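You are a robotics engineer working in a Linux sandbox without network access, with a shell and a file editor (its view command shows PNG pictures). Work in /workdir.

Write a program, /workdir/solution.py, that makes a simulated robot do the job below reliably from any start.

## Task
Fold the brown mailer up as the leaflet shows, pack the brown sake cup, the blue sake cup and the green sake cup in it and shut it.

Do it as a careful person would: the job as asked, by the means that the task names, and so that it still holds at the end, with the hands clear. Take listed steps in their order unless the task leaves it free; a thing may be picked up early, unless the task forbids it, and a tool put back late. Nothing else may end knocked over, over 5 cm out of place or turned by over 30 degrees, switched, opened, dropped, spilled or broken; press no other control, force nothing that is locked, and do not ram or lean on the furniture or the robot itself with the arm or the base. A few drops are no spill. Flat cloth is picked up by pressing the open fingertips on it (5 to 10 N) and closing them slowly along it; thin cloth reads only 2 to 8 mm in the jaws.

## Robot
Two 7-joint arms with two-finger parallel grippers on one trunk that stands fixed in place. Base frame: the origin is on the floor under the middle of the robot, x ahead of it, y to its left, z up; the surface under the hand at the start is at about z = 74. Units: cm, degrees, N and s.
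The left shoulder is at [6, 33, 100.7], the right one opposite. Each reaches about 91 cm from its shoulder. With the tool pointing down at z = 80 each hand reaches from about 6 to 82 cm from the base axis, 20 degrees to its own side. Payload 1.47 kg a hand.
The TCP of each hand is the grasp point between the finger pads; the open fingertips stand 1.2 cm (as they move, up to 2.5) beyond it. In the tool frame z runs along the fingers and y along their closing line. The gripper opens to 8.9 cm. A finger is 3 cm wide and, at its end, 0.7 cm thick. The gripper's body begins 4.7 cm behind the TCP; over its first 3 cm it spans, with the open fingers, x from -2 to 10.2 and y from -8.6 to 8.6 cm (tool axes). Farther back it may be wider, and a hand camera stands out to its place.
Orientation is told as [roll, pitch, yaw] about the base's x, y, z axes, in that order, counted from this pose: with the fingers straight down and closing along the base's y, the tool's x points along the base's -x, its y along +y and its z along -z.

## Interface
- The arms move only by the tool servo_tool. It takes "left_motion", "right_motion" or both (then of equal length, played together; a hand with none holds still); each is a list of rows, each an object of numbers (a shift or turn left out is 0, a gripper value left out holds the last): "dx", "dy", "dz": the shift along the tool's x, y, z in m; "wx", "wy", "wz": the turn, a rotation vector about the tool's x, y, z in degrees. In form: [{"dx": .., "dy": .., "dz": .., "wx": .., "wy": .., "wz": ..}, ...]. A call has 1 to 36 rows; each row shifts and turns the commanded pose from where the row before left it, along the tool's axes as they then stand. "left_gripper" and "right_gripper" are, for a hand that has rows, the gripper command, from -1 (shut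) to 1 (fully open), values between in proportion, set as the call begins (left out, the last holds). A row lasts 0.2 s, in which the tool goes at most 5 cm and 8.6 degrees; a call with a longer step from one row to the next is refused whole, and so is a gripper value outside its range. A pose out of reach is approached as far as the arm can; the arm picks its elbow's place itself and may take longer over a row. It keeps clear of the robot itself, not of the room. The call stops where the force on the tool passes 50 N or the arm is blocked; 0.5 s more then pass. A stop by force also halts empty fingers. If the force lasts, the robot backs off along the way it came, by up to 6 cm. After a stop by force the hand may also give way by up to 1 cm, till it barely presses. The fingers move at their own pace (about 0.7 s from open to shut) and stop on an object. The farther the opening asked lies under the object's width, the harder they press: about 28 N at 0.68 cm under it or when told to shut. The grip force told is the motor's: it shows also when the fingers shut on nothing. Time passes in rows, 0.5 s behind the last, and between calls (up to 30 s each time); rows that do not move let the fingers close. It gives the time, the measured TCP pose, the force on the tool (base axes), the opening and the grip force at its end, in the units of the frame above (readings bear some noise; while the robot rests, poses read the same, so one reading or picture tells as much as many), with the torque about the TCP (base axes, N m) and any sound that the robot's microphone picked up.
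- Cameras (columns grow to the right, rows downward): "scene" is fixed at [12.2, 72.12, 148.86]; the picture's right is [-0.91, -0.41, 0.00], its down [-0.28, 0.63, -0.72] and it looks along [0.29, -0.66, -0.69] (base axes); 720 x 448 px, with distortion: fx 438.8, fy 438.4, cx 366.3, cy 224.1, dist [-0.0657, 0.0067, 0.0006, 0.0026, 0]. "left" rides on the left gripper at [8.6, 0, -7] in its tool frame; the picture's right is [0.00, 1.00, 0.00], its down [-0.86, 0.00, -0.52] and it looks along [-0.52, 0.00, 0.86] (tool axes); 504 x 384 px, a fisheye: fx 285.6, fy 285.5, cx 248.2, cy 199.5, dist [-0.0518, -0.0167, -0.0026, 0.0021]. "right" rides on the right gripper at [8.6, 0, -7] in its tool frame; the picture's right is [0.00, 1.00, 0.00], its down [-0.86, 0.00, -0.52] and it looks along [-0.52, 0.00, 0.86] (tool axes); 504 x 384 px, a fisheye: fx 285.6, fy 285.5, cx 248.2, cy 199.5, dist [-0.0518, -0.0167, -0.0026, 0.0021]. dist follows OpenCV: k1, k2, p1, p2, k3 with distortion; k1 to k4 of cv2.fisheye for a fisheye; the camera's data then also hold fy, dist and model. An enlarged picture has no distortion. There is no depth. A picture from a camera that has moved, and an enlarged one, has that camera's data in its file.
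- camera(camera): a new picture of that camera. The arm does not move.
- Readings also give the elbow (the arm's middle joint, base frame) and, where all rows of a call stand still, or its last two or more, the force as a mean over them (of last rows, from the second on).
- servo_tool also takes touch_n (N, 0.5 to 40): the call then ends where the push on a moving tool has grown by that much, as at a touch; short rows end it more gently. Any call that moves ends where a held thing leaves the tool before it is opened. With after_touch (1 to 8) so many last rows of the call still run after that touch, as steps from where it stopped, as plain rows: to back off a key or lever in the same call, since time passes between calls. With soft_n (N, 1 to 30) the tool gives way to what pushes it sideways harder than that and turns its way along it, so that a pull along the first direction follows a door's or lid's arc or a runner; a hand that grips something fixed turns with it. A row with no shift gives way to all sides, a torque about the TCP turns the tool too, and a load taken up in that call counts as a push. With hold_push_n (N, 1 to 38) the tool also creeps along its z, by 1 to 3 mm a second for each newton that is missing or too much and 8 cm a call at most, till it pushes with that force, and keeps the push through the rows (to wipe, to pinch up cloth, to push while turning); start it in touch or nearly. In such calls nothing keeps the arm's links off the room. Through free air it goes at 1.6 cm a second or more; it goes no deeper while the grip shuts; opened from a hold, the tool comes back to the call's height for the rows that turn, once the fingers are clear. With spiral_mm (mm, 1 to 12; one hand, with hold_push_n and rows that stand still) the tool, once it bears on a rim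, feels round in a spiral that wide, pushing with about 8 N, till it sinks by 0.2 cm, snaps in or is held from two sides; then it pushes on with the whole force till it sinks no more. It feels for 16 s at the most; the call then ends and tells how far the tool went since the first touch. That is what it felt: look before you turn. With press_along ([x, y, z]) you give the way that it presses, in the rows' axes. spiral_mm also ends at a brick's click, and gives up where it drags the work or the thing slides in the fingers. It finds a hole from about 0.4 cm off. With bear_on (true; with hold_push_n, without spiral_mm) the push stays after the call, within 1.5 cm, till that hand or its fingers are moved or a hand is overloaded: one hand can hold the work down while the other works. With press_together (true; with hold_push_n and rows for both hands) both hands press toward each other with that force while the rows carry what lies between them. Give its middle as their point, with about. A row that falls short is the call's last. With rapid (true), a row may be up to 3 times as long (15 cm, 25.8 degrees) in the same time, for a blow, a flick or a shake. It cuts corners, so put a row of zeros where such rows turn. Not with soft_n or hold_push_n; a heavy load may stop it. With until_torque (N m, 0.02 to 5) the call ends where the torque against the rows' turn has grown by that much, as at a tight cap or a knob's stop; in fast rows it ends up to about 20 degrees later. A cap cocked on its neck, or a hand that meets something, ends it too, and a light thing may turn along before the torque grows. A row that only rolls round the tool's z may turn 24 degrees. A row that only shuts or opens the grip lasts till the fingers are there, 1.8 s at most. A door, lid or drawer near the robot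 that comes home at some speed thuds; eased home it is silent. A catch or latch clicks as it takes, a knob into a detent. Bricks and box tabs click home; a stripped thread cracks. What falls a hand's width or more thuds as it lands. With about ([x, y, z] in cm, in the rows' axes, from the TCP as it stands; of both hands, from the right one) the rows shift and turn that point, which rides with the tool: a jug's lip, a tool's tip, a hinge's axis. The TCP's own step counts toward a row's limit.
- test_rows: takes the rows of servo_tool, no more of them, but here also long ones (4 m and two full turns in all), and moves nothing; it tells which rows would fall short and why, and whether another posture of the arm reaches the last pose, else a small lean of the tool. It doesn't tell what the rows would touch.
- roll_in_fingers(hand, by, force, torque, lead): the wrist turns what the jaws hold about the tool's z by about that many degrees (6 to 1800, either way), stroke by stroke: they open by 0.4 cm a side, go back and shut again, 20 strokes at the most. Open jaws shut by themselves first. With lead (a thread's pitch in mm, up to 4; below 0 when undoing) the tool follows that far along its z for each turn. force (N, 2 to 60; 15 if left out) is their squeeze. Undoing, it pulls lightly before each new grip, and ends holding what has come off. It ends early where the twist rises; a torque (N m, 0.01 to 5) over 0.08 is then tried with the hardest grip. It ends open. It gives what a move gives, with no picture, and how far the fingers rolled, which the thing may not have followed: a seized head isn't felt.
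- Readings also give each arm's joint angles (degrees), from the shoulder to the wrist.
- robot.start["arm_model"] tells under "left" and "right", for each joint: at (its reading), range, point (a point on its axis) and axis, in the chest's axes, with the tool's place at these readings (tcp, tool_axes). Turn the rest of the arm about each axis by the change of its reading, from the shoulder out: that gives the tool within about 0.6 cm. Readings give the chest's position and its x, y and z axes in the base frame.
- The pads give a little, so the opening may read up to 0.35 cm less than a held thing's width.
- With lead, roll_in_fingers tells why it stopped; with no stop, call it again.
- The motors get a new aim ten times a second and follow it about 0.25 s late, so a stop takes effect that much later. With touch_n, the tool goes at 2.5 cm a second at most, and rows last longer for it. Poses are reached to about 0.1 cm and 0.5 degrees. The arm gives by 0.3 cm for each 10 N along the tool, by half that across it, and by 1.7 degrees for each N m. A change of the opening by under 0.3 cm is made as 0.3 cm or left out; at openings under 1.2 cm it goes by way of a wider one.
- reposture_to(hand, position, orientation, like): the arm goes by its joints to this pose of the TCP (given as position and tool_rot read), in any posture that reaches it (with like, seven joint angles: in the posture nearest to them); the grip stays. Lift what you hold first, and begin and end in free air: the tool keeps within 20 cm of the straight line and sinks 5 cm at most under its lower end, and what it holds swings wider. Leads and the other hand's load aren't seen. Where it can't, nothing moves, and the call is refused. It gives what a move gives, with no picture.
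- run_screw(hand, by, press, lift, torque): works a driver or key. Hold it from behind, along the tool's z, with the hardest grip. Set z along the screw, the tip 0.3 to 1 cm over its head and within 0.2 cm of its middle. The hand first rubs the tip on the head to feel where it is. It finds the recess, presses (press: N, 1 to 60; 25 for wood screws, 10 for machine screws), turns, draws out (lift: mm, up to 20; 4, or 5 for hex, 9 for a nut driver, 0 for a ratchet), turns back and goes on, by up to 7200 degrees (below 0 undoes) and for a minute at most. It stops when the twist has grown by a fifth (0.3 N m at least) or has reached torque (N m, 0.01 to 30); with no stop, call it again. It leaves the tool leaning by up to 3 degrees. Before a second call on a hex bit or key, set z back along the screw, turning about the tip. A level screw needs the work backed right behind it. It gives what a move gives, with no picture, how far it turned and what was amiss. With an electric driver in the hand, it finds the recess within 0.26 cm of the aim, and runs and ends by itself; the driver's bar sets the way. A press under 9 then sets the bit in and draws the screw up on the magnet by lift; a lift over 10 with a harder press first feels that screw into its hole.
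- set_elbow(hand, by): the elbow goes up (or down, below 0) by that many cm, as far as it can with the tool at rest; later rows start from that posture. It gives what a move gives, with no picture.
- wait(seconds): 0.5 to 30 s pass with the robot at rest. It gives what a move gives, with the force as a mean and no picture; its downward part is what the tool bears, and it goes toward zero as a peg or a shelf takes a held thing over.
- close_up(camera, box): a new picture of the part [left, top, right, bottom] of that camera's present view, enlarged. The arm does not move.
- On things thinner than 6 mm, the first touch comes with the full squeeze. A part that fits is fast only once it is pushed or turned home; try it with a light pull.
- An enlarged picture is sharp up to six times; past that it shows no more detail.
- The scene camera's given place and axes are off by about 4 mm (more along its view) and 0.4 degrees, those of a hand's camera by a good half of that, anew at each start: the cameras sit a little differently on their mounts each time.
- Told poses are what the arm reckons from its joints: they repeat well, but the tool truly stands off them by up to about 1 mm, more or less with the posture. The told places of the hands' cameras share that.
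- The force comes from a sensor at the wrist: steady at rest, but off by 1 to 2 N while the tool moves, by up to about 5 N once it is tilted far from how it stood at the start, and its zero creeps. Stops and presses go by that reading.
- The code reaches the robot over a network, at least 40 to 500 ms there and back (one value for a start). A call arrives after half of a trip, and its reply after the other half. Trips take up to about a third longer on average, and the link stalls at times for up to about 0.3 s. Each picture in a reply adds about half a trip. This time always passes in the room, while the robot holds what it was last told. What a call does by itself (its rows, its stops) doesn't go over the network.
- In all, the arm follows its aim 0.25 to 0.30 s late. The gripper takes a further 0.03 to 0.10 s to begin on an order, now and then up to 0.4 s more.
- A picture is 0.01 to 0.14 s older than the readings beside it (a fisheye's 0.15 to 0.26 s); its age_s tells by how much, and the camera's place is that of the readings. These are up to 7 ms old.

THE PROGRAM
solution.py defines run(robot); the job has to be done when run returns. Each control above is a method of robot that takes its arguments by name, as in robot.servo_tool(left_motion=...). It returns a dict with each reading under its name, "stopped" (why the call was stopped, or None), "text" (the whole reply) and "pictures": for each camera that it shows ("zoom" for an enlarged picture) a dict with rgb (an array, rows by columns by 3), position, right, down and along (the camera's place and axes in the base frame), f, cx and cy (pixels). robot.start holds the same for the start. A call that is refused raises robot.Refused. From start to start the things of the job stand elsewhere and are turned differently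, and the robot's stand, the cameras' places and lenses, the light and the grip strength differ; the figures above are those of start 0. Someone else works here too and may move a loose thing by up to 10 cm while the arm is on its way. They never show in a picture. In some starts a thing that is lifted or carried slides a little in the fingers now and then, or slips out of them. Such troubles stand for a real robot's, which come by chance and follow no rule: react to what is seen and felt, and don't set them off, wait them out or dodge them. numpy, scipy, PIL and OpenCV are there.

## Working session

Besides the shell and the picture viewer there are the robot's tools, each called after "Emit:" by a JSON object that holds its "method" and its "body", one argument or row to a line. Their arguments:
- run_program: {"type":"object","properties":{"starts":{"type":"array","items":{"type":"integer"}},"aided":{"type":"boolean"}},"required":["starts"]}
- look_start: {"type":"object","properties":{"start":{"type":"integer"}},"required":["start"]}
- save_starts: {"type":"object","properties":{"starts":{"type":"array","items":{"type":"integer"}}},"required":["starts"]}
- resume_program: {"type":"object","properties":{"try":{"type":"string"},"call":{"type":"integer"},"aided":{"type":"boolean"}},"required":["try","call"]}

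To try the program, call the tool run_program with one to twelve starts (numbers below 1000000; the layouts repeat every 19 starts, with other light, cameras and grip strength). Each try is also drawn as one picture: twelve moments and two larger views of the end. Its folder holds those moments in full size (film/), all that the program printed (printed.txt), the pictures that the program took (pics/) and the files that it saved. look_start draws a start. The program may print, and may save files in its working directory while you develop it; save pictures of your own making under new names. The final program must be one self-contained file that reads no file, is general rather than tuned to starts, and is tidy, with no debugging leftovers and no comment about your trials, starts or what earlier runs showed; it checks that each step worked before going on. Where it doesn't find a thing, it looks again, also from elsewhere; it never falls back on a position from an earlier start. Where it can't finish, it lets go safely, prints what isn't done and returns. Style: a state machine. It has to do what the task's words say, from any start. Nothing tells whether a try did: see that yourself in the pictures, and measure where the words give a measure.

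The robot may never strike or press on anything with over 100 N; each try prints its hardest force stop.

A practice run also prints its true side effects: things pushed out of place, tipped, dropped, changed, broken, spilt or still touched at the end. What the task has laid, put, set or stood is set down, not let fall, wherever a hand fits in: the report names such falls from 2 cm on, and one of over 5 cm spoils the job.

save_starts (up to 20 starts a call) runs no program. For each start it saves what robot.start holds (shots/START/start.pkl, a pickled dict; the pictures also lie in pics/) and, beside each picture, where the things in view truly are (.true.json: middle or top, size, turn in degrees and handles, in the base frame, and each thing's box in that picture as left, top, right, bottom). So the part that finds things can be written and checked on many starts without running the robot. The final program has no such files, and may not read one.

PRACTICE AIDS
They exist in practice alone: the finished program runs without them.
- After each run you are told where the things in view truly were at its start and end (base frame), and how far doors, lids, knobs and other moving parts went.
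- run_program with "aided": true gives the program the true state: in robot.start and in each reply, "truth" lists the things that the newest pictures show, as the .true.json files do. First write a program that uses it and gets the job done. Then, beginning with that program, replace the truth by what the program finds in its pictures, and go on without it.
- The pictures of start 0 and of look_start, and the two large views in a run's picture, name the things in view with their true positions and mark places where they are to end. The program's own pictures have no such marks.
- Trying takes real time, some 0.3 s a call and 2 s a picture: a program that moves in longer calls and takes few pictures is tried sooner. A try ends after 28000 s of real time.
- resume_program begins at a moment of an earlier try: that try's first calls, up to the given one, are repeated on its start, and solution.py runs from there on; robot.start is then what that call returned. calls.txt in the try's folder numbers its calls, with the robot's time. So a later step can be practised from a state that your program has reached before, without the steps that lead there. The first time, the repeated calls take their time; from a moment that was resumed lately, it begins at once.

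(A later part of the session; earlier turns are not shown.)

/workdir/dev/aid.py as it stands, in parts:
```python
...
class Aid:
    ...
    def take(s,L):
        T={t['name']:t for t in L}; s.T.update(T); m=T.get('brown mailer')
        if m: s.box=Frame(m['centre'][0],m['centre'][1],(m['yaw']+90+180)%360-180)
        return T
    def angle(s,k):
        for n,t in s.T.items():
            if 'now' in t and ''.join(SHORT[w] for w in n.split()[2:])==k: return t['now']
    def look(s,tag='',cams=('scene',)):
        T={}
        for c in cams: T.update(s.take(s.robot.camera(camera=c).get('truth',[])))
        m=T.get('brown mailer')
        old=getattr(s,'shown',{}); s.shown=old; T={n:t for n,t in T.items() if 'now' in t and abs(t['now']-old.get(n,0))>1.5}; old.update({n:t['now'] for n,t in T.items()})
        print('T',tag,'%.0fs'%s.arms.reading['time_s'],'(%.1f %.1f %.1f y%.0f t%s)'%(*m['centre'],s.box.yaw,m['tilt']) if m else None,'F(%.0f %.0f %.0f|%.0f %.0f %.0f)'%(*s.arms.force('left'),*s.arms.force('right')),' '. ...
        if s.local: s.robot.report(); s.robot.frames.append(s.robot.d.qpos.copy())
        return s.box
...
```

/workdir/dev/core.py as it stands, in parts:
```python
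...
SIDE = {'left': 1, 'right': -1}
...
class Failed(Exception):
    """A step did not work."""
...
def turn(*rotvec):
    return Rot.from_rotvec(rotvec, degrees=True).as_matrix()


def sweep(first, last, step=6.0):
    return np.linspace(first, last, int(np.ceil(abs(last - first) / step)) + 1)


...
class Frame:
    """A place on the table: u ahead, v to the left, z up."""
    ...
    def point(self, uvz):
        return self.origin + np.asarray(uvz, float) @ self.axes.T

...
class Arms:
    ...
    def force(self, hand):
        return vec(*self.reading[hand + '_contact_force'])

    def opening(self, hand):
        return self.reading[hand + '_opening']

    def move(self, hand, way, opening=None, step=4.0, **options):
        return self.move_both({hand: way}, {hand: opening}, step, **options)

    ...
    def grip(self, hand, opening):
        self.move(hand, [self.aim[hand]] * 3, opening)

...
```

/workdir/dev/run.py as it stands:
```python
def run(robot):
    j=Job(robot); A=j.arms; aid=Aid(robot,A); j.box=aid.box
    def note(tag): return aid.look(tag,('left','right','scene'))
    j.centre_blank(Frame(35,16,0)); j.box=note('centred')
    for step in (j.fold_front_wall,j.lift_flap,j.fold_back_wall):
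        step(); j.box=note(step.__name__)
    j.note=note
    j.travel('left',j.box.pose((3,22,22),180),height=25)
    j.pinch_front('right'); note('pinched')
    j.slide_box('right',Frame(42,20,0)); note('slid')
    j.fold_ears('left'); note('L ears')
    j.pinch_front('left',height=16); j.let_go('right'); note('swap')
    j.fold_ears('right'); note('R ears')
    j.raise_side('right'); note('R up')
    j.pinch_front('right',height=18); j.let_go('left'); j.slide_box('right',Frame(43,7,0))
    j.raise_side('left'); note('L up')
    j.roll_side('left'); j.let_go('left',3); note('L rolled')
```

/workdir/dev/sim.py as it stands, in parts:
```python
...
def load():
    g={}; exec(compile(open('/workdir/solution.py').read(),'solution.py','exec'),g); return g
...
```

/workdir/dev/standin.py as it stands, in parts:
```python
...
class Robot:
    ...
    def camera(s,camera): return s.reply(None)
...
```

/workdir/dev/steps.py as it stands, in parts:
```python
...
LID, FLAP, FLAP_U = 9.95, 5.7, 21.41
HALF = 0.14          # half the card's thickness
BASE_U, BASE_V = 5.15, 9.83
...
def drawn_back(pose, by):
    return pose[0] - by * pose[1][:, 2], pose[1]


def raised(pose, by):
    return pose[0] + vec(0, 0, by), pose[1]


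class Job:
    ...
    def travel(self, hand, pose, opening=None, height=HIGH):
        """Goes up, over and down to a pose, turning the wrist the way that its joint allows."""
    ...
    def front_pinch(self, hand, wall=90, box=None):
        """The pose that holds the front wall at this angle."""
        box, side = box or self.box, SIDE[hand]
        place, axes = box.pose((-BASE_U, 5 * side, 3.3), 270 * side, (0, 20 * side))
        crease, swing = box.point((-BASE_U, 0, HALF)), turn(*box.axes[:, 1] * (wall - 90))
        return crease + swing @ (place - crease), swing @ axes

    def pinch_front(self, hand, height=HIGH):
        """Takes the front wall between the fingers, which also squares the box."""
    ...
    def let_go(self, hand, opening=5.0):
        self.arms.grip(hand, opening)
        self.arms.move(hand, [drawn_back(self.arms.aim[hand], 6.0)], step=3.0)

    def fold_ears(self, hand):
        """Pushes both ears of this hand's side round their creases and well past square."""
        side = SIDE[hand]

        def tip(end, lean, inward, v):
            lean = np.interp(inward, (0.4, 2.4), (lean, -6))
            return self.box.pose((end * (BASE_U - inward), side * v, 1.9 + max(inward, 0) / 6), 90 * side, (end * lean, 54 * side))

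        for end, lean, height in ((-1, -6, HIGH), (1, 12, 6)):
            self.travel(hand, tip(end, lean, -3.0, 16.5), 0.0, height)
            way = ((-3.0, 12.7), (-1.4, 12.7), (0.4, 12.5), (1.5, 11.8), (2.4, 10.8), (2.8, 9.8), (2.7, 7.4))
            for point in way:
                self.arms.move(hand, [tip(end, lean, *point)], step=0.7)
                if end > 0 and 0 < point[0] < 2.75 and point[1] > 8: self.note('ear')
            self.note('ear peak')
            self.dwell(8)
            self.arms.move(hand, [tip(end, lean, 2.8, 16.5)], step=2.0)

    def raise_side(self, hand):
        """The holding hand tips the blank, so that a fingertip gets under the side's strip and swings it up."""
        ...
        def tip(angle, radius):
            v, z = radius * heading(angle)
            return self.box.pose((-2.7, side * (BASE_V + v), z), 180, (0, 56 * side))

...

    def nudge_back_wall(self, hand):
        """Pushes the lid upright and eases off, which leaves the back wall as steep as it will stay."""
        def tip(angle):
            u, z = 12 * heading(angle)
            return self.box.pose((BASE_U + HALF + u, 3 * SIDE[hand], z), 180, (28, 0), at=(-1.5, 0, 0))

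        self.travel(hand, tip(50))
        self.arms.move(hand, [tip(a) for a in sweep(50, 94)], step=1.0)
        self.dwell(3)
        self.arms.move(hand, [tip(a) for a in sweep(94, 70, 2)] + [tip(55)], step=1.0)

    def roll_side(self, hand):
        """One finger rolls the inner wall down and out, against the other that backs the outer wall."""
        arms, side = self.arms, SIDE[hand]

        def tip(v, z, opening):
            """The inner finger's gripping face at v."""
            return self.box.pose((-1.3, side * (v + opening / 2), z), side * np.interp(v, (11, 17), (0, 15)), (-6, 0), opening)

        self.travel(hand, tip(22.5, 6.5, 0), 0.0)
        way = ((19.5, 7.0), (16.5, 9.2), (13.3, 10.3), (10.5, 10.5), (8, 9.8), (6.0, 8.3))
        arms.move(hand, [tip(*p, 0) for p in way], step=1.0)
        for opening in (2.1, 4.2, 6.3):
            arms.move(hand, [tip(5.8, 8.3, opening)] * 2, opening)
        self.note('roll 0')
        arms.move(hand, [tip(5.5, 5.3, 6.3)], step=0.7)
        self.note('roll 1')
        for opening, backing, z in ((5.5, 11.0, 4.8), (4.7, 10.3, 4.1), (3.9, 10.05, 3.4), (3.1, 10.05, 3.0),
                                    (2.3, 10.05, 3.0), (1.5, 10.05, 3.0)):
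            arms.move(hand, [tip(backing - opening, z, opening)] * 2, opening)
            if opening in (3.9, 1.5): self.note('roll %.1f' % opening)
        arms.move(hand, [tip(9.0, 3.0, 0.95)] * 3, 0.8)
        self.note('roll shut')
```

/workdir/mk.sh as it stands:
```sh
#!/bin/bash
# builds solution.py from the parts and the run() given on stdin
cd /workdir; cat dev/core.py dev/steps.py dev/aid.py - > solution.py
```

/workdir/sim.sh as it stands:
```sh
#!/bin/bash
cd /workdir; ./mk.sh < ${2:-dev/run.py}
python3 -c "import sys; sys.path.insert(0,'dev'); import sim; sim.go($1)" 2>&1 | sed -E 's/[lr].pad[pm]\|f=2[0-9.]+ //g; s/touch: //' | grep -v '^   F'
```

Emit:
{"method": "resume_program", "body": {
  "try": "023_start0",
  "call": 90,
  "aided": true
}}

```text
start 0: the program ran to its end; ended at 462 s after 137 calls; force stops 0; side effects: cup box front is still touched; picture: runs/024_start0/film.png
truly, at the start (base frame, cm): brown mailer middle [34.2, 15.7, 74.1], turned -75.0 degrees; sake cup middle [47.5, -21.8, 76.8], turned -96.0 degrees; brown mailer inside top [34.6, 15.8, 74.3], turned -75.0 degrees; sake cup middle [39.0, -20.9, 76.8], turned -96.0 degrees; sake cup middle [30.6, -19.9, 76.8], turned -96.0 degrees; brown mailer right back ear middle [45.1, 6.4, 74.1], turned to 0.0 degrees (shut 90.0, open 0.0); brown mailer back wall middle [42.2, 17.8, 74.1], turned to -0.0 degrees (shut 90.0, open 0.0); brown mailer right lid wing middle [52.9, 9.3, 74.1], turned to 0.0 degrees (shut 90.0, open 0.0); brown mailer lid middle [50.1, 19.9, 74.1], turned to -0.0 degrees (shut 90.0, open 0.0); brown mailer right outer wall middle [37.6, 3.1, 74.1], turned to -0.0 degrees (shut 90.0, open 0.0); order board middle [39.0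, -20.9, 74.4], turned -96.0 degrees; brown mailer right wall top middle [38.5, -0.3, 74.1], turned to -0.0 degrees (shut 90.0, open 0.0); brown mailer right inner wall middle [39.4, -3.5, 74.1], turned to -0.0 degrees (shut 90.0, open 0.0); brown mailer tuck flap middle [57.6, 22.0, 74.1], turned to -0.0 degrees (shut 90.0, open 0.0); brown mailer right front ear middle [29.4, 2.2, 74.1], turned to -0.0 degrees (shut 90.0, open 0.0); brown mailer front wall middle [26.2, 13.5, 74.1], turned to 0.0 degrees (shut 90.0, open 0.0)
truly, at the end (base frame, cm): brown mailer middle [42.0, 19.9, 74.2], turned -90.0 degrees; sake cup middle [47.5, -21.8, 76.8], turned -96.0 degrees; brown mailer inside top [42.4, 19.9, 74.3], turned -90.0 degrees; sake cup middle [39.0, -20.9, 76.8], turned -96.0 degrees; brown mailer right inner wall middle [42.0, 9.2, 81.1], turned to 67.2 degrees (shut 90.0, open 0.0); brown mailer left front ear middle [39.1, 29.6, 77.2], turned to 83.7 degrees (shut 90.0, open 0.0); brown mailer front wall middle [36.8, 19.9, 77.3], turned to 89.9 degrees (shut 90.0, open 0.0); brown mailer right wall top middle [42.0, 6.4, 79.6], turned to 38.2 degrees (shut 90.0, open 0.0); brown mailer right front ear middle [39.1, 10.3, 77.2], turned to 86.4 degrees (shut 90.0, open 0.0); brown mailer right outer wall middle [42.0, 8.2, 76.8], turned to 53.5 degrees (shut 90.0, open 0.0); brown mailer right back ear middle [45.8, 10.0, 77.7], turned to 78.7 degrees (shut 90.0, open 0.0); brown mailer left back ear middle [45.8, 29.9, 77.6], turned to 77.7 degrees (shut 90.0, open 0.0); brown mailer left outer wall middle [41.9, 32.9, 74.2], turned to 0.7 degrees (shut 90.0, open 0.0); brown mailer right lid wing middle [50.2, 8.9, 85.0], turned to 0.1 degrees (shut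 90.0, open 0.0); brown mailer back wall middle [48.0, 19.9, 77.2], turned to 74.2 degrees (shut 90.0, open 0.0); brown mailer left wall top middle [41.9, 36.4, 74.2], turned to 0.8 degrees (shut 90.0, open 0.0)
truly, parts that move: brown mailer right back ear turns from 90 (shut) to 0 (open) degrees: 0 at the start, -4.5 to 135.6 on the way, 78.7 at the end; brown mailer back wall turns from 90 (shut) to 0 (open) degrees: -0 at the start, -0 to 137.7 on the way, 74.2 at the end; brown mailer right lid wing turns from 90 (shut) to 0 (open) degrees: 0 at the start, 0 to 0.1 on the way, 0.1 at the end; brown mailer lid turns from 90 (shut) to 0 (open) degrees: -0 at the start, -0 to 14.5 on the way, 0.3 at the end; brown mailer right outer wall turns from 90 (shut) to 0 (open) degrees: -0 at the start, -0 to 93.2 on the way, 53.5 at the end; brown mailer right wall top turns from 90 (shut) to 0 (open) degrees: -0 at the start, -0.4 to 70.1 on the way, 38.2 at the end; brown mailer right inner wall turns from 90 (shut) to 0 (open) degrees: -0 at the start, -0 to 122.9 on the way, 67.2 at the end; brown mailer tuck flap turns from 90 (shut) to 0 (open) degrees: -0 at the start, -0 to 66.2 on the way, 30.4 at the end
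T ear peak 296s (42.0 19.9 74.2 y0 t0) F(2 1 1|0 -1 0) b=76 f=90 Lfe=142
T ear 314s (41.9 20.0 74.2 y1 t0) F(2 0 0|-1 -0 0) b=85 Lbe=24 Lfe=84
T ear 316s (41.9 19.9 74.4 y0 t2) F(2 2 0|-1 -2 0) b=93 f=92 Lbe=46
T ear 318s (42.0 19.9 74.4 y0 t2) F(2 2 0|-1 -2 0) Lbe=80
T ear peak 321s (42.1 19.8 74.2 y0 t0) F(0 1 1|1 -1 0) b=78 f=89 Lbe=134
T L ears 332s (42.0 19.9 74.2 y0 t0) F(1 -0 1|0 -1 0) b=74 Lbe=78
T swap 344s (42.0 19.9 74.2 y0 t1) F(0 0 1|0 -0 1) 
T ear peak 360s (42.0 19.9 74.2 y0 t0) F(0 1 0|1 -1 1) Rfe=146
T ear 377s (41.9 19.9 74.2 y0 t0) F(-1 1 0|2 -1 1) b=87 Rbe=26 Rfe=86
T ear 379s (41.9 19.9 74.3 y0 t1) F(-1 2 0|3 -2 1) b=93 f=92 Rbe=54
T ear 381s (42.0 20.0 74.3 y0 t1) F(-0 2 0|2 -2 1) Rbe=86
T ear peak 384s (42.1 20.0 74.2 y1 t0) F(1 1 0|0 -1 1) b=77 f=90 Rbe=135
T R ears 395s (42.0 19.9 74.2 y0 t0) F(1 0 -0|1 -1 1) b=74 Rbe=79
T tipped 401s (41.9 19.8 76.7 y0 t15) F(1 0 0|1 -0 1) f=77 Lout=4
T rests 405s (42.0 19.9 74.3 y0 t1) F(1 0 1|1 -1 0) f=80 Lout=1 Rin=6 Rout=13 Rtop=7
T side up 410s (41.9 20.0 74.2 y0 t1) F(0 2 -0|1 -3 1) Rbe=100 Rfe=107 Rin=12 Rout=93 Rtop=17
T R up 431s (41.9 19.9 74.2 y0 t0) F(0 -0 0|1 -0 1) f=90 Rbe=79 Rfe=86 Rin=1 Rout=52 Rtop=6
T roll 0 446s (41.9 19.9 74.2 y0 t0) F(0 0 -0|1 0 1) Rbe=88 Rfe=89 Rin=12 Rout=87 Rtop=66
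T roll 1 448s (42.0 19.9 74.2 y0 t0) F(0 1 -1|0 -1 2) Rbe=90 Rin=45 Rtop=70
T roll 3.9 452s (42.0 20.0 74.2 y0 t0) F(0 2 -1|1 -2 4) Rbe=95 Rin=76 Rout=90 Rtop=62
T roll 1.5 456s (41.9 19.9 74.2 y0 t0) F(-0 -1 -1|1 1 2) Rbe=89 Rin=113 Rtop=52
T roll shut 458s (41.9 19.9 74.2 y0 t0) F(0 -0 -1|0 -0 3) Rin=123
T R rolled 462s (42.0 19.9 74.2 y0 t0) F(0 1 0|1 -0 0) Rbe=79 Rfe=86 Rin=67 Rout=54 Rtop=38
```

```bash
cd /workdir && ls runs/024_start0/pics | tail -22; cat show.sh montage.py
```

```text
238_right.json
238_right.png
239_scene.json
239_scene.png
243_left.json
243_left.png
244_right.json
244_right.png
245_scene.json
245_scene.png
247_left.json
247_left.png
248_right.json
248_right.png
249_scene.json
249_scene.png
252_left.json
252_left.png
253_right.json
253_right.png
254_scene.json
254_scene.png
#!/bin/bash
d=$(ls -d /workdir/runs/* | sort | tail -1); echo $d; cut -c1-${1:-220} $d/printed.txt
import sys, numpy as np, cv2
from PIL import Image
def mont(files, out, cols=3, scale=1.0):
    ims=[np.array(Image.open(f).convert('RGB')) for f in files]
    h=max(i.shape[0] for i in ims); w=max(i.shape[1] for i in ims)
    rows=(len(ims)+cols-1)//cols
    M=np.zeros((rows*h,cols*w,3),np.uint8)
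    for k,i in enumerate(ims):
        r,c=divmod(k,cols); M[r*h:r*h+i.shape[0],c*w:c*w+i.shape[1]]=i
        cv2.putText(M,files[k][-34:],(c*w+3,r*h+14),0,0.45,(255,255,0),1)
    if scale!=1: M=cv2.resize(M,None,fx=scale,fy=scale,interpolation=cv2.INTER_AREA)
    Image.fromarray(M).save(out)
if __name__=='__main__':
    mont(sys.argv[4:],sys.argv[1],int(sys.argv[2]),float(sys.argv[3]))
```

View /workdir/runs/024_start0/film.png

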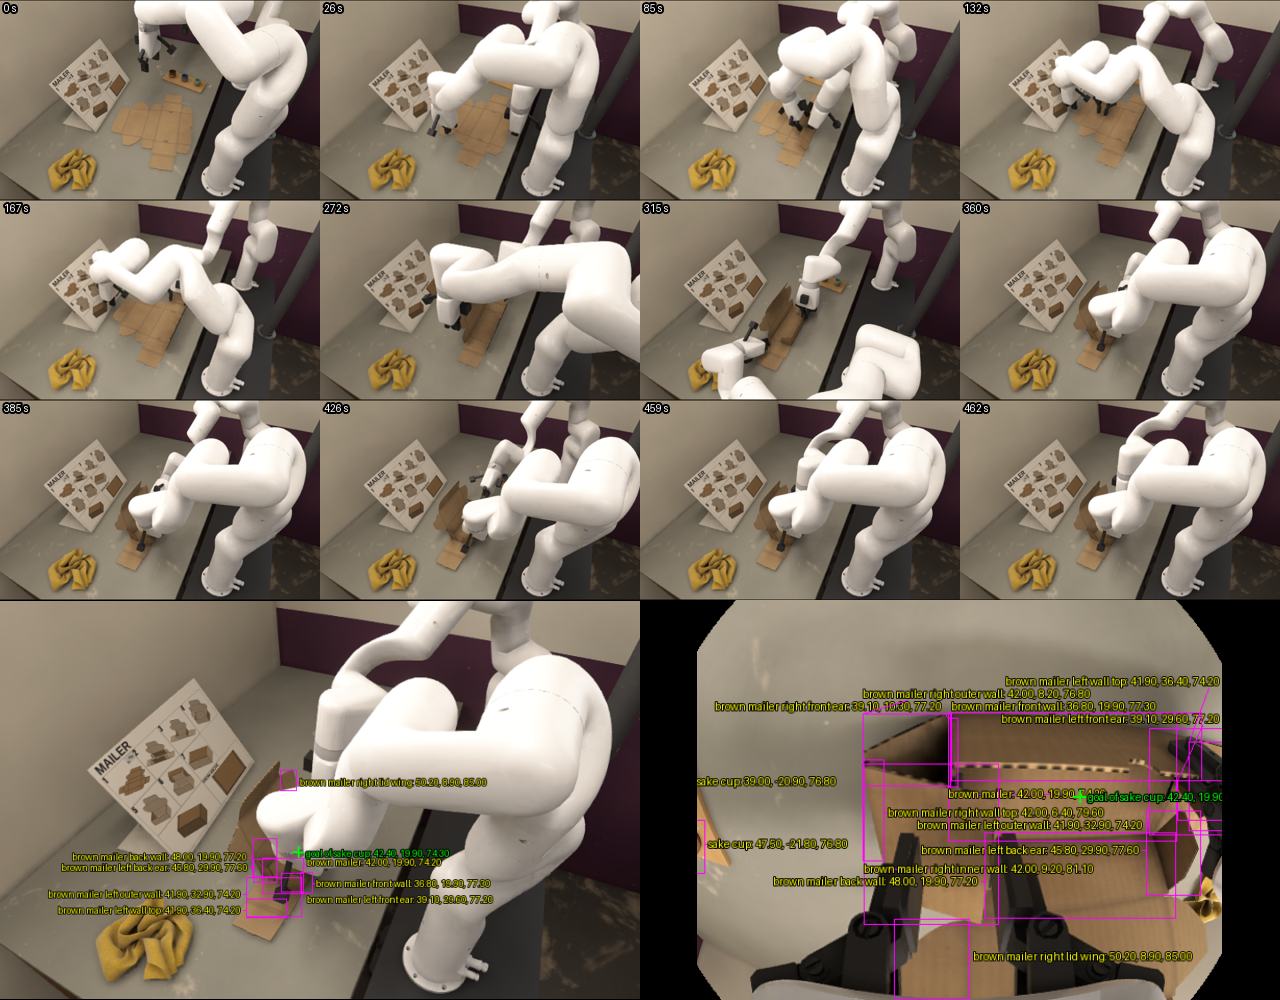

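```bash
cd /workdir && d=runs/024_start0/pics; python3 montage.py tmp/m.png 2 1.3 $d/247_left.png $d/248_right.png; sed -n 118,140p runs/024_start0/calls.txt; python3 - <<'E'
import json
for n in ('247_left','248_right'):
    import os
    f='/workdir/runs/024_start0/pics/%s.json'%n
    print({k:v for k,v in json.load(open(f)).items() if k in('position','along')})
E
```

```text
118 318.8 s camera
119 319.9 s servo_tool
120 321.4 s servo_tool
121 321.6 s camera
122 321.8 s camera
123 322.0 s camera
124 330.7 s wait
125 332.4 s servo_tool
126 332.5 s camera
127 332.8 s camera
128 333.0 s camera
129 337.8 s servo_tool
130 339.0 s servo_tool
131 340.7 s servo_tool
132 342.4 s servo_tool
133 343.5 s servo_tool
134 343.8 s camera
135 344.0 s camera
136 344.3 s camera
137 350.4 s servo_tool
138 352.3 s servo_tool
139 353.5 s servo_tool
140 354.8 s servo_tool
{'position': [36.73, 36.34, 83.06], 'along': [-0.0009, -0.7753, -0.6317]}
{'position': [31.15, 10.61, 85.37], 'along': [0.606, 0.002, -0.7954]}
```

View /workdir/tmp/m.png

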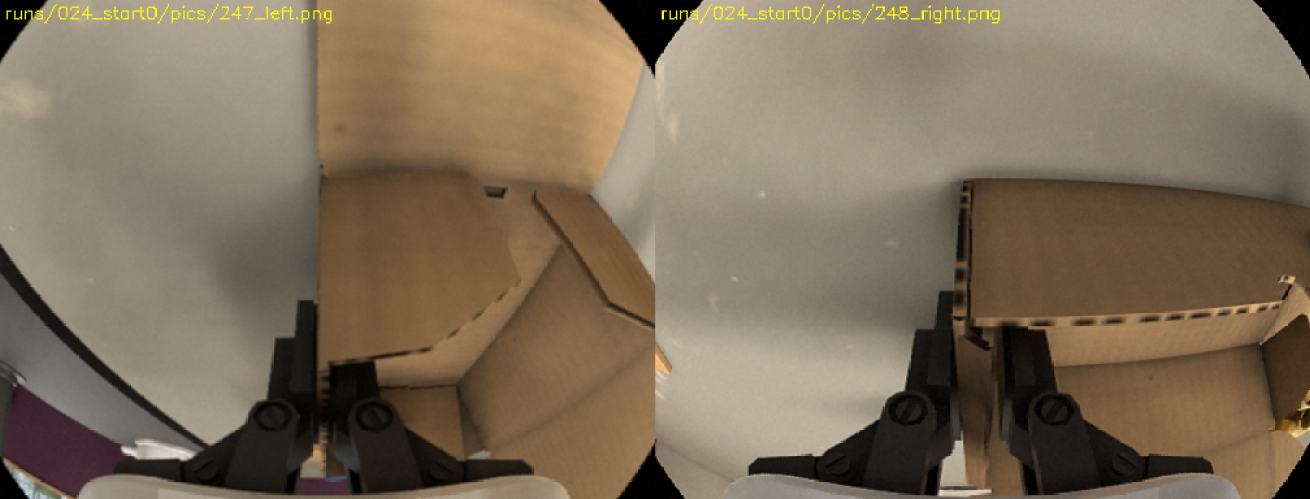

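```bash
cd /workdir && tail -32 runs/024_start0/calls.txt | tr '\n' ';'
cat > /tmp/r.py <<'E'
def run(robot):
    j=Job(robot); A=j.arms; aid=Aid(robot,A); j.box=Frame(42,20,0)
    def note(tag):
        aid.take(robot.camera(camera='right').get('truth',[])); aid.take(robot.camera(camera='left').get('truth',[]))
        print(tag,'o',A.opening('right'),A.reading['right_finger_force'],np.round(A.force('right'),1),[aid.angle(k) for k in('Rout','Rtop','Rin','b','f','Rbe','Rfe')])
    note('start')
    A.grip('right',0.8); note('again')
    A.grip('right',0.0); note('shut')
    p=A.aim['right']
    for dz in (0.5,1.2,2.2):
        A.move('right',[raised(p,-dz)],step=0.3); note('down %.1f'%dz)
    A.grip('right',1.3); note('1.3')
    A.grip('right',0.0); note('shut')
    A.grip('right',2.0); note('2.0')
E
./mk.sh < /tmp/r.py
```

```text
196 442.4 s servo_tool;197 443.4 s servo_tool;198 444.5 s servo_tool;199 445.6 s servo_tool;200 445.8 s camera;201 446.0 s camera;202 446.2 s camera;203 447.9 s servo_tool;204 448.1 s camera;205 448.3 s camera;206 448.5 s camera;207 449.7 s servo_tool;208 450.8 s servo_tool;209 451.9 s servo_tool;210 452.0 s camera;211 452.2 s camera;212 452.5 s camera;213 453.6 s servo_tool;214 455.3 s servo_tool;215 456.4 s servo_tool;216 456.6 s camera;217 456.8 s camera;218 457.0 s camera;219 458.3 s servo_tool;220 458.5 s camera;221 458.7 s camera;222 458.9 s camera;223 460.5 s servo_tool;224 461.8 s servo_tool;225 461.9 s camera;226 462.1 s camera;227 462.3 s camera;
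```

Emit:
{"method": "resume_program", "body": {
  "try": "024_start0",
  "call": 219,
  "aided": true
}}

```text
start 0: the program ran to its end; ended at 474 s after 26 calls; force stops 0; side effects: cup box front is still touched; cup box right inner is still touched; picture: runs/025_start0/film.png
truly, at the start (base frame, cm): brown mailer middle [34.2, 15.7, 74.1], turned -75.0 degrees; sake cup middle [47.5, -21.8, 76.8], turned -96.0 degrees; brown mailer inside top [34.6, 15.8, 74.3], turned -75.0 degrees; sake cup middle [39.0, -20.9, 76.8], turned -96.0 degrees; sake cup middle [30.6, -19.9, 76.8], turned -96.0 degrees; brown mailer right back ear middle [45.1, 6.4, 74.1], turned to 0.0 degrees (shut 90.0, open 0.0); brown mailer back wall middle [42.2, 17.8, 74.1], turned to -0.0 degrees (shut 90.0, open 0.0); brown mailer right lid wing middle [52.9, 9.3, 74.1], turned to 0.0 degrees (shut 90.0, open 0.0); brown mailer lid middle [50.1, 19.9, 74.1], turned to -0.0 degrees (shut 90.0, open 0.0); brown mailer right outer wall middle [37.6, 3.1, 74.1], turned to -0.0 degrees (shut 90.0, open 0.0); order board middle [39.0, -20.9, 74.4], turned -96.0 degrees; brown mailer right wall top middle [38.5, -0.3, 74.1], turned to -0.0 degrees (shut 90.0, open 0.0); brown mailer right inner wall middle [39.4, -3.5, 74.1], turned to -0.0 degrees (shut 90.0, open 0.0); brown mailer tuck flap middle [57.6, 22.0, 74.1], turned to -0.0 degrees (shut 90.0, open 0.0); brown mailer right front ear middle [29.4, 2.2, 74.1], turned to -0.0 degrees (shut 90.0, open 0.0); brown mailer front wall middle [26.2, 13.5, 74.1], turned to 0.0 degrees (shut 90.0, open 0.0)
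truly, at the end (base frame, cm): brown mailer middle [41.9, 19.8, 74.2], turned -90.0 degrees; sake cup middle [47.5, -21.8, 76.8], turned -96.0 degrees; sake cup middle [39.0, -20.9, 76.8], turned -96.0 degrees; brown mailer right front ear middle [39.0, 10.3, 77.2], turned to 89.6 degrees (shut 90.0, open 0.0); brown mailer right inner wall middle [41.9, 11.0, 77.9], turned to 120.4 degrees (shut 90.0, open 0.0); brown mailer right outer wall middle [41.9, 10.0, 77.3], turned to 90.1 degrees (shut 90.0, open 0.0); brown mailer right wall top middle [41.9, 10.3, 80.7], turned to 49.3 degrees (shut 90.0, open 0.0); brown mailer left front ear middle [39.0, 29.5, 77.2], turned to 83.7 degrees (shut 90.0, open 0.0); brown mailer right back ear middle [45.6, 10.3, 77.6], turned to 89.6 degrees (shut 90.0, open 0.0); brown mailer front wall middle [36.8, 19.8, 77.3], turned to 90.1 degrees (shut 90.0, open 0.0); brown mailer left back ear middle [45.6, 29.8, 77.6], turned to 77.7 degrees (shut 90.0, open 0.0); brown mailer left outer wall middle [41.9, 32.8, 74.2], turned to 0.5 degrees (shut 90.0, open 0.0); brown mailer back wall middle [47.8, 19.8, 77.2], turned to 76.5 degrees (shut 90.0, open 0.0); brown mailer right lid wing middle [49.7, 8.8, 85.1], turned to 0.1 degrees (shut 90.0, open 0.0); brown mailer left wall top middle [42.0, 36.3, 74.2], turned to 0.8 degrees (shut 90.0, open 0.0); brown mailer left lid wing middle [49.7, 30.8, 85.1], turned to 0.0 degrees (shut 90.0, open 0.0)
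truly, parts that move: brown mailer right back ear turns from 90 (shut) to 0 (open) degrees: 0 at the start, -1.2 to 135.6 on the way, 89.6 at the end; brown mailer back wall turns from 90 (shut) to 0 (open) degrees: -0 at the start, -0 to 93 on the way, 76.5 at the end; brown mailer right lid wing turns from 90 (shut) to 0 (open) degrees: 0 at the start, 0 to 0.1 on the way, 0.1 at the end; brown mailer lid turns from 90 (shut) to 0 (open) degrees: -0 at the start, -0 to 0.3 on the way, 0.2 at the end; brown mailer right outer wall turns from 90 (shut) to 0 (open) degrees: -0 at the start, -0 to 93.2 on the way, 90.1 at the end; brown mailer right wall top turns from 90 (shut) to 0 (open) degrees: -0 at the start, -0.4 to 70.1 on the way, 49.3 at the end; brown mailer right inner wall turns from 90 (shut) to 0 (open) degrees: -0 at the start, -0 to 123.5 on the way, 120.4 at the end; brown mailer tuck flap turns from 90 (shut) to 0 (open) degrees: -0 at the start, -0 to 30.4 on the way, 30.4 at the end
start o 1.24 14.7 [ 0.4 -0.4  3.3] [90.4, 51.3, 122.8, 74.0, 90.2, 89.9, 89.9]
again o 1.24 15.0 [ 0.5 -0.5  3.4] [90.4, 51.2, 123.0, 74.2, 90.2, 89.9, 90.0]
shut o 0.97 27.1 [ 0.7 -1.3  3. ] [90.5, 55.2, 123.3, 74.5, 90.2, 90.0, 89.9]
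down 0.5 o 0.92 27.4 [-0.9 -4.2 10.2] [90.4, 56.5, 122.6, 74.7, 90.2, 90.0, 89.9]
down 1.2 o 0.92 28.3 [ -5.2 -10.5  23.9] [90.4, 57.2, 122.1, 75.0, 90.2, 90.0, 89.9]
  r 467.1 [-1.15 -9.41  2.69] F [ -9.  -17.   39.1] e2.0/0 o 0.92 
down 2.2 o 0.92 27.6 [ -9.  -17.   39.1] [90.4, 57.7, 121.7, 75.3, 90.2, 90.0, 89.9]
1.3 o 1.52 7.6 [-0.8 -1.6  8.1] [90.3, 50.5, 122.7, 75.6, 90.1, 89.9, 89.9]
shut o 0.92 27.8 [-1.  -3.7  6.8] [90.4, 57.0, 122.4, 76.0, 90.1, 89.9, 89.8]
2.0 o 2.07 1.1 [0.1 2.3 2.5] [90.1, 49.2, 120.4, 76.5, 90.1, 89.6, 89.6]
```

```bash
cd /workdir
python3 - <<'E'
import re
s=open('/workdir/dev/steps.py').read()
a=s.index('    def nudge_back_wall'); b=s.index('    def roll_side')
s=s[:a]+'''    def lid_pinch(self, hand, wall):
        """The pose that holds the lid, across its wing, with the back wall at this angle."""
        box, side = self.box, SIDE[hand]
        place, axes = box.pose((BASE_U, 7.5 * side, 12.0), 270 * side, (0, 50 * side))
        crease, swing = box.point((BASE_U, 0, HALF)), turn(*box.axes[:, 1] * (90 - wall))
        return crease + swing @ (place - crease), swing @ axes

    def pinch_lid(self, hand):
        """Holds the back wall square, so that its ears do not stand in the way of a side wall."""
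        pose = self.lid_pinch(hand, 75)
        self.travel(hand, drawn_back(pose, 7.5), 7.0)
        self.arms.move(hand, [pose], step=2.0)
        self.arms.grip(hand, 0.0)
        if not 0.0 < self.arms.opening(hand) < 0.6:
            raise Failed('the lid is not between the fingers')
        self.arms.move(hand, [self.lid_pinch(hand, wall) for wall in sweep(75, 92, 4)])

'''+s[b:]
s=s.replace('''            for point in way:
                self.arms.move(hand, [tip(end, lean, *point)], step=0.7)
                if end > 0 and 0 < point[0] < 2.75 and point[1] > 8: self.note('ear')
            self.note('ear peak')
''','''            self.arms.move(hand, [tip(end, lean, *point) for point in way], step=0.7)
''')
open('/workdir/dev/steps.py','w').write(s)
E
cat > /tmp/r.py <<'E'
def run(robot):
    j=Job(robot); A=j.arms; aid=Aid(robot,A); j.box=Frame(42,20,0)
    def note(tag): return aid.look(tag,('left','right','scene'))
    if aid.local:
        j.pinch_front('right'); j.fold_ears('left'); j.pinch_front('left',height=16); j.let_go('right'); j.fold_ears('right'); j.raise_side('right')
    else: A.aim['left']=j.front_pinch('left')
    j.note=note; note('R up')
    j.let_go('left'); note('free')
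    j.pinch_lid('left'); note('lid')
    j.roll_side('right'); j.let_go('right',3); note('R rolled')
E
./sim.sh "ctr=(42,20),yaw=0,preset={'f':88,'b':80,'tuck':30},views=((170,25),),cols=5,sheet=dict(fov=42,W=270,H=220)" /tmp/r.py; sed -n 184,196p runs/024_start0/calls.txt | tr '\n' ';'
```

```text
T R up 68s (42.0 20.0 74.2 y0 t0) F(-1 0 1|0 -0 0) b=68 f=90 Lbe=71 Lfe=77 Rbe=72 Rfe=85 Rin=2 Rout=40 Rtop=3 tuck=26
   r.padp|f=30.0 l.ribm|Lfe=1.9 l.padm|Lfe=3.8 l.padp|Lfe=3.8 l.ribp|Lbe=1.9 l.padp|Lbe=5.9 l.padm|Lbe=3.7 l.padm|f=30.0 r.ribp|Rfe=1.9 r.padp|Rfe=3.1 r.padm|Rfe=4.2 r.ribm|Rbe=1.9 r.padm|Rbe=5.3 r.padp|Rbe=3.6 r.ribm|Rin=1.4 r.padm|Rin=2.4 | gap 4.5 Fmax 5 
T free 70s (42.0 20.0 74.1 y0 t0) F(0 -0 -0|0 0 -0) Rfe=83
   l.padp|f=18.6 l.padm|f=19.1 | gap 10.0 Fmax 1 
T lid 76s (41.3 20.3 74.2 y0 t0) F(1 -0 4|0 0 -0) b=84 f=87 lid=8 Rbe=76 Rfe=80 Rout=31
   l.padp|Llidw=13.5 l.padp|lid=15.6 l.padm|lid=13.7 l.padm|Llidw=16.1 | gap 10.0 Fmax 4 
  r 86.2 [-0.89 -7.7   8.67] F [ -6.3 -24.1  14.2] e1.7/4 o -0.0 
T roll 0 88s (41.5 20.6 74.1 y0 t0) F(1 5 5|-1 -1 3) b=87 f=82 lid=5 Rbe=89 Rfe=89 Rin=43 Rout=90 Rtop=31 tuck=29
   l.padp|lid=24.9 l.padm|lid=22.2 l.padp|Llidw=14.6 l.padm|Llidw=18.8 r.padp|Rin=11.5 r.ribp|Rin=6.0 r.dark|tuck=26.5 | gap 9.1 Fmax 28 
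T roll 1 90s (41.5 20.6 74.1 y0 t0) F(0 4 4|-0 -4 4) Rtop=74
   l.padp|lid=20.7 l.padm|lid=20.6 r.dark|tuck=6.3 l.padp|Llidw=12.8 l.padm|Llidw=18.9 r.padp|Rin=3.0 | gap 9.0 Fmax 7 
T roll 3.9 92s (41.6 20.5 74.1 y0 t0) F(0 1 3|0 1 2) Rin=64 Rout=88 Rtop=80
   l.padp|lid=20.5 l.padm|lid=20.5 r.dark|tuck=10.1 l.padp|Llidw=12.7 l.padm|Llidw=18.9 r.padp|Rin=3.6 | gap 9.3 Fmax 11 
T roll 1.5 94s (41.6 20.3 74.2 y0 t0) F(-0 -2 2|0 3 0) Rin=96
   l.padp|lid=16.9 l.padm|lid=16.3 l.padp|Llidw=13.1 l.padm|Llidw=12.8 r.padp|Rin=3.9 r.padm|Rout=4.7 | gap 9.9 Fmax 3 
   click R [89. 79. 97.]
T roll shut 95s (41.6 20.3 74.2 y0 t0) F(-0 -3 1|0 3 0) f=84 Rin=99 Rtop=82
   l.padp|lid=17.2 l.padm|lid=16.1 l.padp|Llidw=12.8 l.padm|Llidw=12.5 r.padm|Rout=6.6 r.padp|Rin=10.8 | gap 10.0 Fmax 4 
T R rolled 97s (41.6 20.4 74.2 y0 t0) F(-0 -1 2|0 0 -0) Rin=96
   l.padp|lid=16.7 l.padm|lid=16.6 l.padp|Llidw=12.2 l.padm|Llidw=11.7 | gap 10.0 Fmax 1 
184 405.3 s camera;185 409.8 s servo_tool;186 425.5 s wait;187 425.6 s camera;188 425.9 s camera;189 426.1 s camera;190 429.8 s servo_tool;191 430.9 s servo_tool;192 431.1 s camera;193 431.3 s camera;194 431.5 s camera;195 437.5 s servo_tool;196 442.4 s servo_tool;
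```

View /workdir/tmp/s.png

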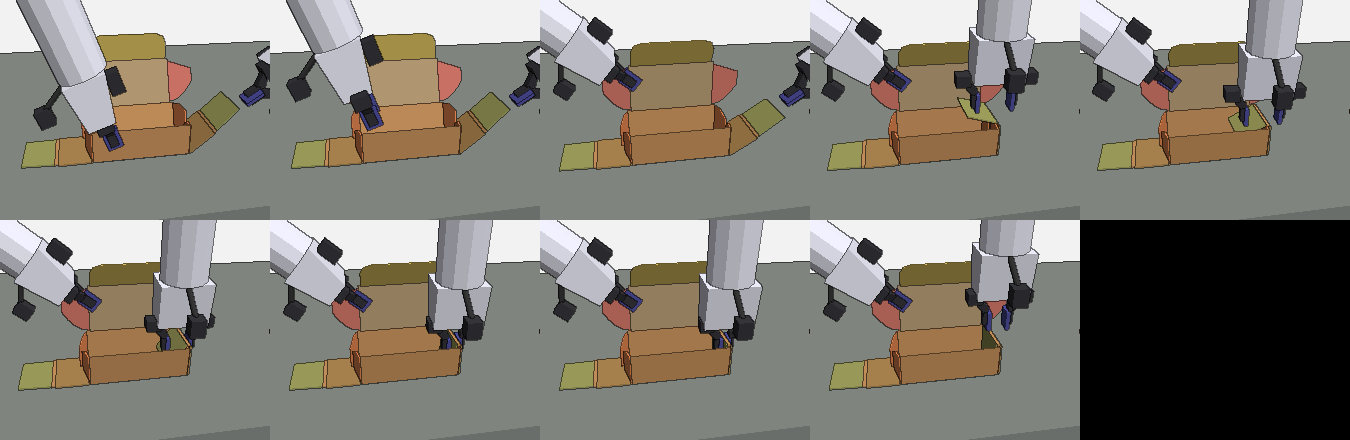

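```bash
cd /workdir && python3 - <<'E'
s=open('/workdir/dev/steps.py').read()
s=s.replace("return self.box.pose((-1.3, side * (v + opening / 2), z), side * np.interp(v, (11, 17), (0, 15)), (-6, 0), opening)",
"return self.box.pose((-0.8, side * (v + opening / 2), z), side * np.interp(v, (11, 17), (0, 15)), (-19, 0), opening)")
s=s.replace("sweep(75, 92, 4)","sweep(75, 95, 4)")
open('/workdir/dev/steps.py','w').write(s)
E
./sim.sh "ctr=(42,20),yaw=0,preset={'f':88,'b':80,'tuck':30},views=None" /tmp/r.py | tail -n +5 | sed -E 's/l.pad[pm]\|L?lidw?=[0-9.]+ //g'
```

```text
T lid 76s (41.3 20.3 74.2 y0 t0) F(1 0 5|0 0 -0) b=87 f=87 lid=8 Rbe=80 Rfe=80 Rout=33
   | gap 10.0 Fmax 4 
T roll 0 89s (41.4 20.4 74.1 y0 t0) F(0 2 4|-0 0 2) b=89 f=83 lid=6 Rbe=89 Rfe=89 Rin=12 Rout=87 Rtop=67 tuck=29
   r.ribp|Rin=3.6 r.padp|Rin=3.4 r.dark|tuck=17.0 | gap 8.9 Fmax 20 
T roll 1 90s (41.4 20.4 74.1 y0 t0) F(-0 2 4|0 0 3) Rin=33 Rtop=86
   r.padp|Rin=3.4 | gap 8.8 Fmax 4 
T roll 3.9 92s (41.4 20.4 74.1 y0 t0) F(-0 -0 3|1 1 2) Rin=57
   r.padp|Rin=3.4 r.padm|Rout=2.3 | gap 8.9 Fmax 3 
T roll 1.5 94s (41.4 20.3 74.2 y0 t0) F(-0 -1 2|0 2 0) f=85 Rin=87 Rout=89 Rtop=87
   r.padm|Rout=4.0 r.padp|Rin=2.8 | gap 10.0 Fmax 3 
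   click R [89. 87. 89.]
T roll shut 95s (41.5 20.3 74.2 y0 t0) F(-0 -2 2|0 3 0) Rin=93
   r.padm|Rout=5.4 r.padp|Rin=9.9 | gap 10.0 Fmax 4 
T R rolled 97s (41.5 20.3 74.2 y0 t0) F(-0 -1 2|0 0 -0) 
   | gap 10.0 Fmax 2 
```

```bash
cd /workdir && python3 - <<'E'
s=open('/workdir/dev/steps.py').read()
s=s.replace("return self.box.pose((-0.8, side * (v + opening / 2), z), side * np.interp(v, (11, 17), (0, 15)), (-19, 0), opening)",
"u, yaw = np.interp(z, (4, 8), (-0.8, -1.8)), side * np.interp(v, (11, 17), (0, 15))\n            return self.box.pose((u, side * (v + opening / 2), z), yaw, (-24, 0), opening)")
s=s.replace("sweep(75, 95, 4)","sweep(75, 94, 4)")
open('/workdir/dev/steps.py','w').write(s)
E
./sim.sh "ctr=(42,20),yaw=0,preset={'f':88,'b':80,'tuck':30},views=None" /tmp/r.py | tail -n +5 | sed -E 's/l.pad[pm]\|L?lidw?=[0-9.]+ //g'
```

```text
T lid 76s (41.3 20.3 74.2 y0 t0) F(1 -0 4|0 0 -0) b=86 f=87 lid=8 Rbe=79 Rfe=80 Rout=33
   | gap 10.0 Fmax 4 
T roll 0 89s (41.2 20.4 74.1 y-0 t0) F(-0 1 3|-0 0 2) f=83 lid=6 Rbe=89 Rfe=88 Rin=12 Rout=86 Rtop=70
   r.ribp|Rin=2.3 r.linkp|Rin=1.7 r.padp|Rin=3.5 | gap 9.5 Fmax 4 
T roll 1 90s (41.2 20.4 74.1 y-0 t0) F(-0 1 3|-0 0 3) Rin=35 Rout=87 Rtop=85
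   r.padp|Rin=3.5 | gap 9.4 Fmax 4 
T roll 3.9 92s (41.3 20.3 74.1 y0 t0) F(-0 -1 3|1 1 2) b=88 Rin=58
   r.padp|Rin=3.1 r.padm|Rout=1.6 | gap 9.4 Fmax 3 
T roll 1.5 94s (41.3 20.3 74.2 y0 t0) F(-0 -1 2|0 2 0) f=85 Rin=87 Rout=89 Rtop=87
   r.padm|Rout=3.8 r.padp|Rin=2.8 | gap 10.0 Fmax 3 
   click R [89. 87. 89.]
T roll shut 95s (41.3 20.3 74.2 y0 t0) F(-0 -2 2|0 2 0) Rin=93
   r.padm|Rout=5.4 r.padp|Rin=9.8 | gap 10.0 Fmax 3 
T R rolled 97s (41.4 20.3 74.2 y0 t0) F(-0 -1 2|0 0 -0) 
   | gap 10.0 Fmax 1 
```

Emit:
{"method": "resume_program", "body": {
  "try": "024_start0",
  "call": 191,
  "aided": true
}}

```text
start 0: the program crashed; ended at 455 s after 17 calls; force stops 1, the hardest at 59 N; side effects: cup box lid is still touched; cup box left dust is still touched; cup box right inner is still touched; picture: runs/026_start0/film.png
truly, at the start (base frame, cm): brown mailer middle [34.2, 15.7, 74.1], turned -75.0 degrees; sake cup middle [47.5, -21.8, 76.8], turned -96.0 degrees; brown mailer inside top [34.6, 15.8, 74.3], turned -75.0 degrees; sake cup middle [39.0, -20.9, 76.8], turned -96.0 degrees; sake cup middle [30.6, -19.9, 76.8], turned -96.0 degrees; brown mailer right back ear middle [45.1, 6.4, 74.1], turned to 0.0 degrees (shut 90.0, open 0.0); brown mailer back wall middle [42.2, 17.8, 74.1], turned to -0.0 degrees (shut 90.0, open 0.0); brown mailer right lid wing middle [52.9, 9.3, 74.1], turned to 0.0 degrees (shut 90.0, open 0.0); brown mailer lid middle [50.1, 19.9, 74.1], turned to -0.0 degrees (shut 90.0, open 0.0); brown mailer right outer wall middle [37.6, 3.1, 74.1], turned to -0.0 degrees (shut 90.0, open 0.0); order board middle [39.0, -20.9, 74.4], turned -96.0 degrees; brown mailer right wall top middle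 [38.5, -0.3, 74.1], turned to -0.0 degrees (shut 90.0, open 0.0); brown mailer right inner wall middle [39.4, -3.5, 74.1], turned to -0.0 degrees (shut 90.0, open 0.0); brown mailer tuck flap middle [57.6, 22.0, 74.1], turned to -0.0 degrees (shut 90.0, open 0.0); brown mailer right front ear middle [29.4, 2.2, 74.1], turned to -0.0 degrees (shut 90.0, open 0.0); brown mailer front wall middle [26.2, 13.5, 74.1], turned to 0.0 degrees (shut 90.0, open 0.0)
truly, at the end (base frame, cm): brown mailer middle [42.2, 26.2, 74.3], turned -90.0 degrees; sake cup middle [47.5, -21.8, 76.8], turned -96.0 degrees; brown mailer inside top [42.6, 26.2, 74.5], turned -90.0 degrees; sake cup middle [39.0, -20.9, 76.8], turned -96.0 degrees; sake cup middle [30.6, -19.9, 76.8], turned -96.0 degrees; brown mailer right inner wall middle [42.1, 12.8, 83.4], turned to 11.1 degrees (shut 90.0, open 0.0); brown mailer left lid wing middle [47.4, 37.0, 85.8], turned to -6.2 degrees (shut 90.0, open 0.0); brown mailer right wall top middle [42.1, 13.3, 80.0], turned to 11.8 degrees (shut 90.0, open 0.0); brown mailer lid middle [47.1, 26.0, 85.6], turned to 5.7 degrees (shut 90.0, open 0.0); brown mailer tuck flap middle [45.2, 25.9, 92.9], turned to 27.3 degrees (shut 90.0, open 0.0); brown mailer right lid wing middle [47.1, 15.0, 85.4], turned to -1.1 degrees (shut 90.0, open 0.0); brown mailer right outer wall middle [42.2, 14.9, 76.9], turned to 62.1 degrees (shut 90.0, open 0.0); brown mailer right front ear middle [38.9, 16.6, 77.4], turned to 86.1 degrees (shut 90.0, open 0.0); brown mailer right back ear middle [45.1, 16.5, 77.2], turned to 86.6 degrees (shut 90.0, open 0.0); brown mailer left back ear middle [45.3, 36.1, 77.5], turned to 77.7 degrees (shut 90.0, open 0.0); brown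 mailer back wall middle [47.4, 26.1, 77.5], turned to 88.8 degrees (shut 90.0, open 0.0)
truly, parts that move: brown mailer right back ear turns from 90 (shut) to 0 (open) degrees: 0 at the start, -1.2 to 135.6 on the way, 86.6 at the end; brown mailer back wall turns from 90 (shut) to 0 (open) degrees: -0 at the start, -0 to 93 on the way, 88.8 at the end; brown mailer right lid wing turns from 90 (shut) to 0 (open) degrees: 0 at the start, -1.1 to 0.1 on the way, -1.1 at the end; brown mailer lid turns from 90 (shut) to 0 (open) degrees: -0 at the start, -0 to 5.7 on the way, 5.7 at the end; brown mailer right outer wall turns from 90 (shut) to 0 (open) degrees: -0 at the start, -0 to 93.2 on the way, 62.1 at the end; brown mailer right wall top turns from 90 (shut) to 0 (open) degrees: -0 at the start, -0.4 to 16.8 on the way, 11.8 at the end; brown mailer right inner wall turns from 90 (shut) to 0 (open) degrees: -0 at the start, -0 to 12.5 on the way, 11.1 at the end; brown mailer tuck flap turns from 90 (shut) to 0 (open) degrees: -0 at the start, -0 to 30.4 on the way, 27.3 at the end
T R up 431s (41.9 19.9 74.2 y0 t0) F(0 -0 0|1 -0 1) b=73 f=90 Lbe=78 Lfe=84 Rbe=79 Rfe=86 Rout=52 Rtop=6
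T free 434s (41.9 19.9 74.1 y0 t0) F(1 -0 -0|1 -0 0) f=84
T lid 443s (41.5 20.0 74.2 y0 t0) F(1 0 1|1 -0 1) b=91 lid=3 Rout=49 tuck=30
  r 455.3 [-0.66 -8.92  9.17] F [ 1.3 -1.4  3.9] e3.1/2 o 0.0 stopped in row 21 (right hand): the force on the tool passed its limit at 59 N (the readings are from after th
Traceback (most recent call last):
  File "solution.py", line 509, in run
    j.roll_side('right'); j.let_go('right',3); note('R rolled')
    ~~~~~~~~~~~^^^^^^^^^
  File "solution.py", line 461, in roll_side
    arms.move(hand, [tip(*p, 0) for p in way], step=1.0)
    ~~~~~~~~~^^^^^^^^^^^^^^^^^^^^^^^^^^^^^^^^^^^^^^^^^^^
  File "solution.py", line 84, in move
    return self.move_both({hand: way}, {hand: opening}, step, **options)
           ~~~~~~~~~~~~~~^^^^^^^^^^^^^^^^^^^^^^^^^^^^^^^^^^^^^^^^^^^^^^^
  File "solution.py", line 108, in move_both
    raise Failed('the arm was stopped: ' + stopped)
<run_path>.Failed: the arm was stopped: stopped in row 21 (right hand): the force on the tool passed its limit at 59 N (the readings are from after the stop); the commanded pose is now the measured one
```

```bash
cd /workdir; ls runs/026_start0/film runs/026_start0/pics | tail -40 | tr '\n' ' '; tail -5 runs/026_start0/calls.txt
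```

```text
runs/026_start0/film: 00_280s.png 01_295s.png 02_311s.png 03_331s.png 04_350s.png 05_369s.png 06_393s.png 07_425s.png 08_432s.png 09_435s.png 10_444s.png 11_455s.png  runs/026_start0/pics: 226_left.json 226_left.png 227_right.json 227_right.png 228_scene.json 228_scene.png 231_left.json 231_left.png 232_right.json 232_right.png 233_scene.json 233_scene.png 238_left.json 238_left.png 239_right.json 239_right.png 240_scene.json 240_scene.png 204 443.6 s camera
205 443.8 s camera
206 444.0 s camera
207 450.5 s servo_tool
208 455.3 s servo_tool
```

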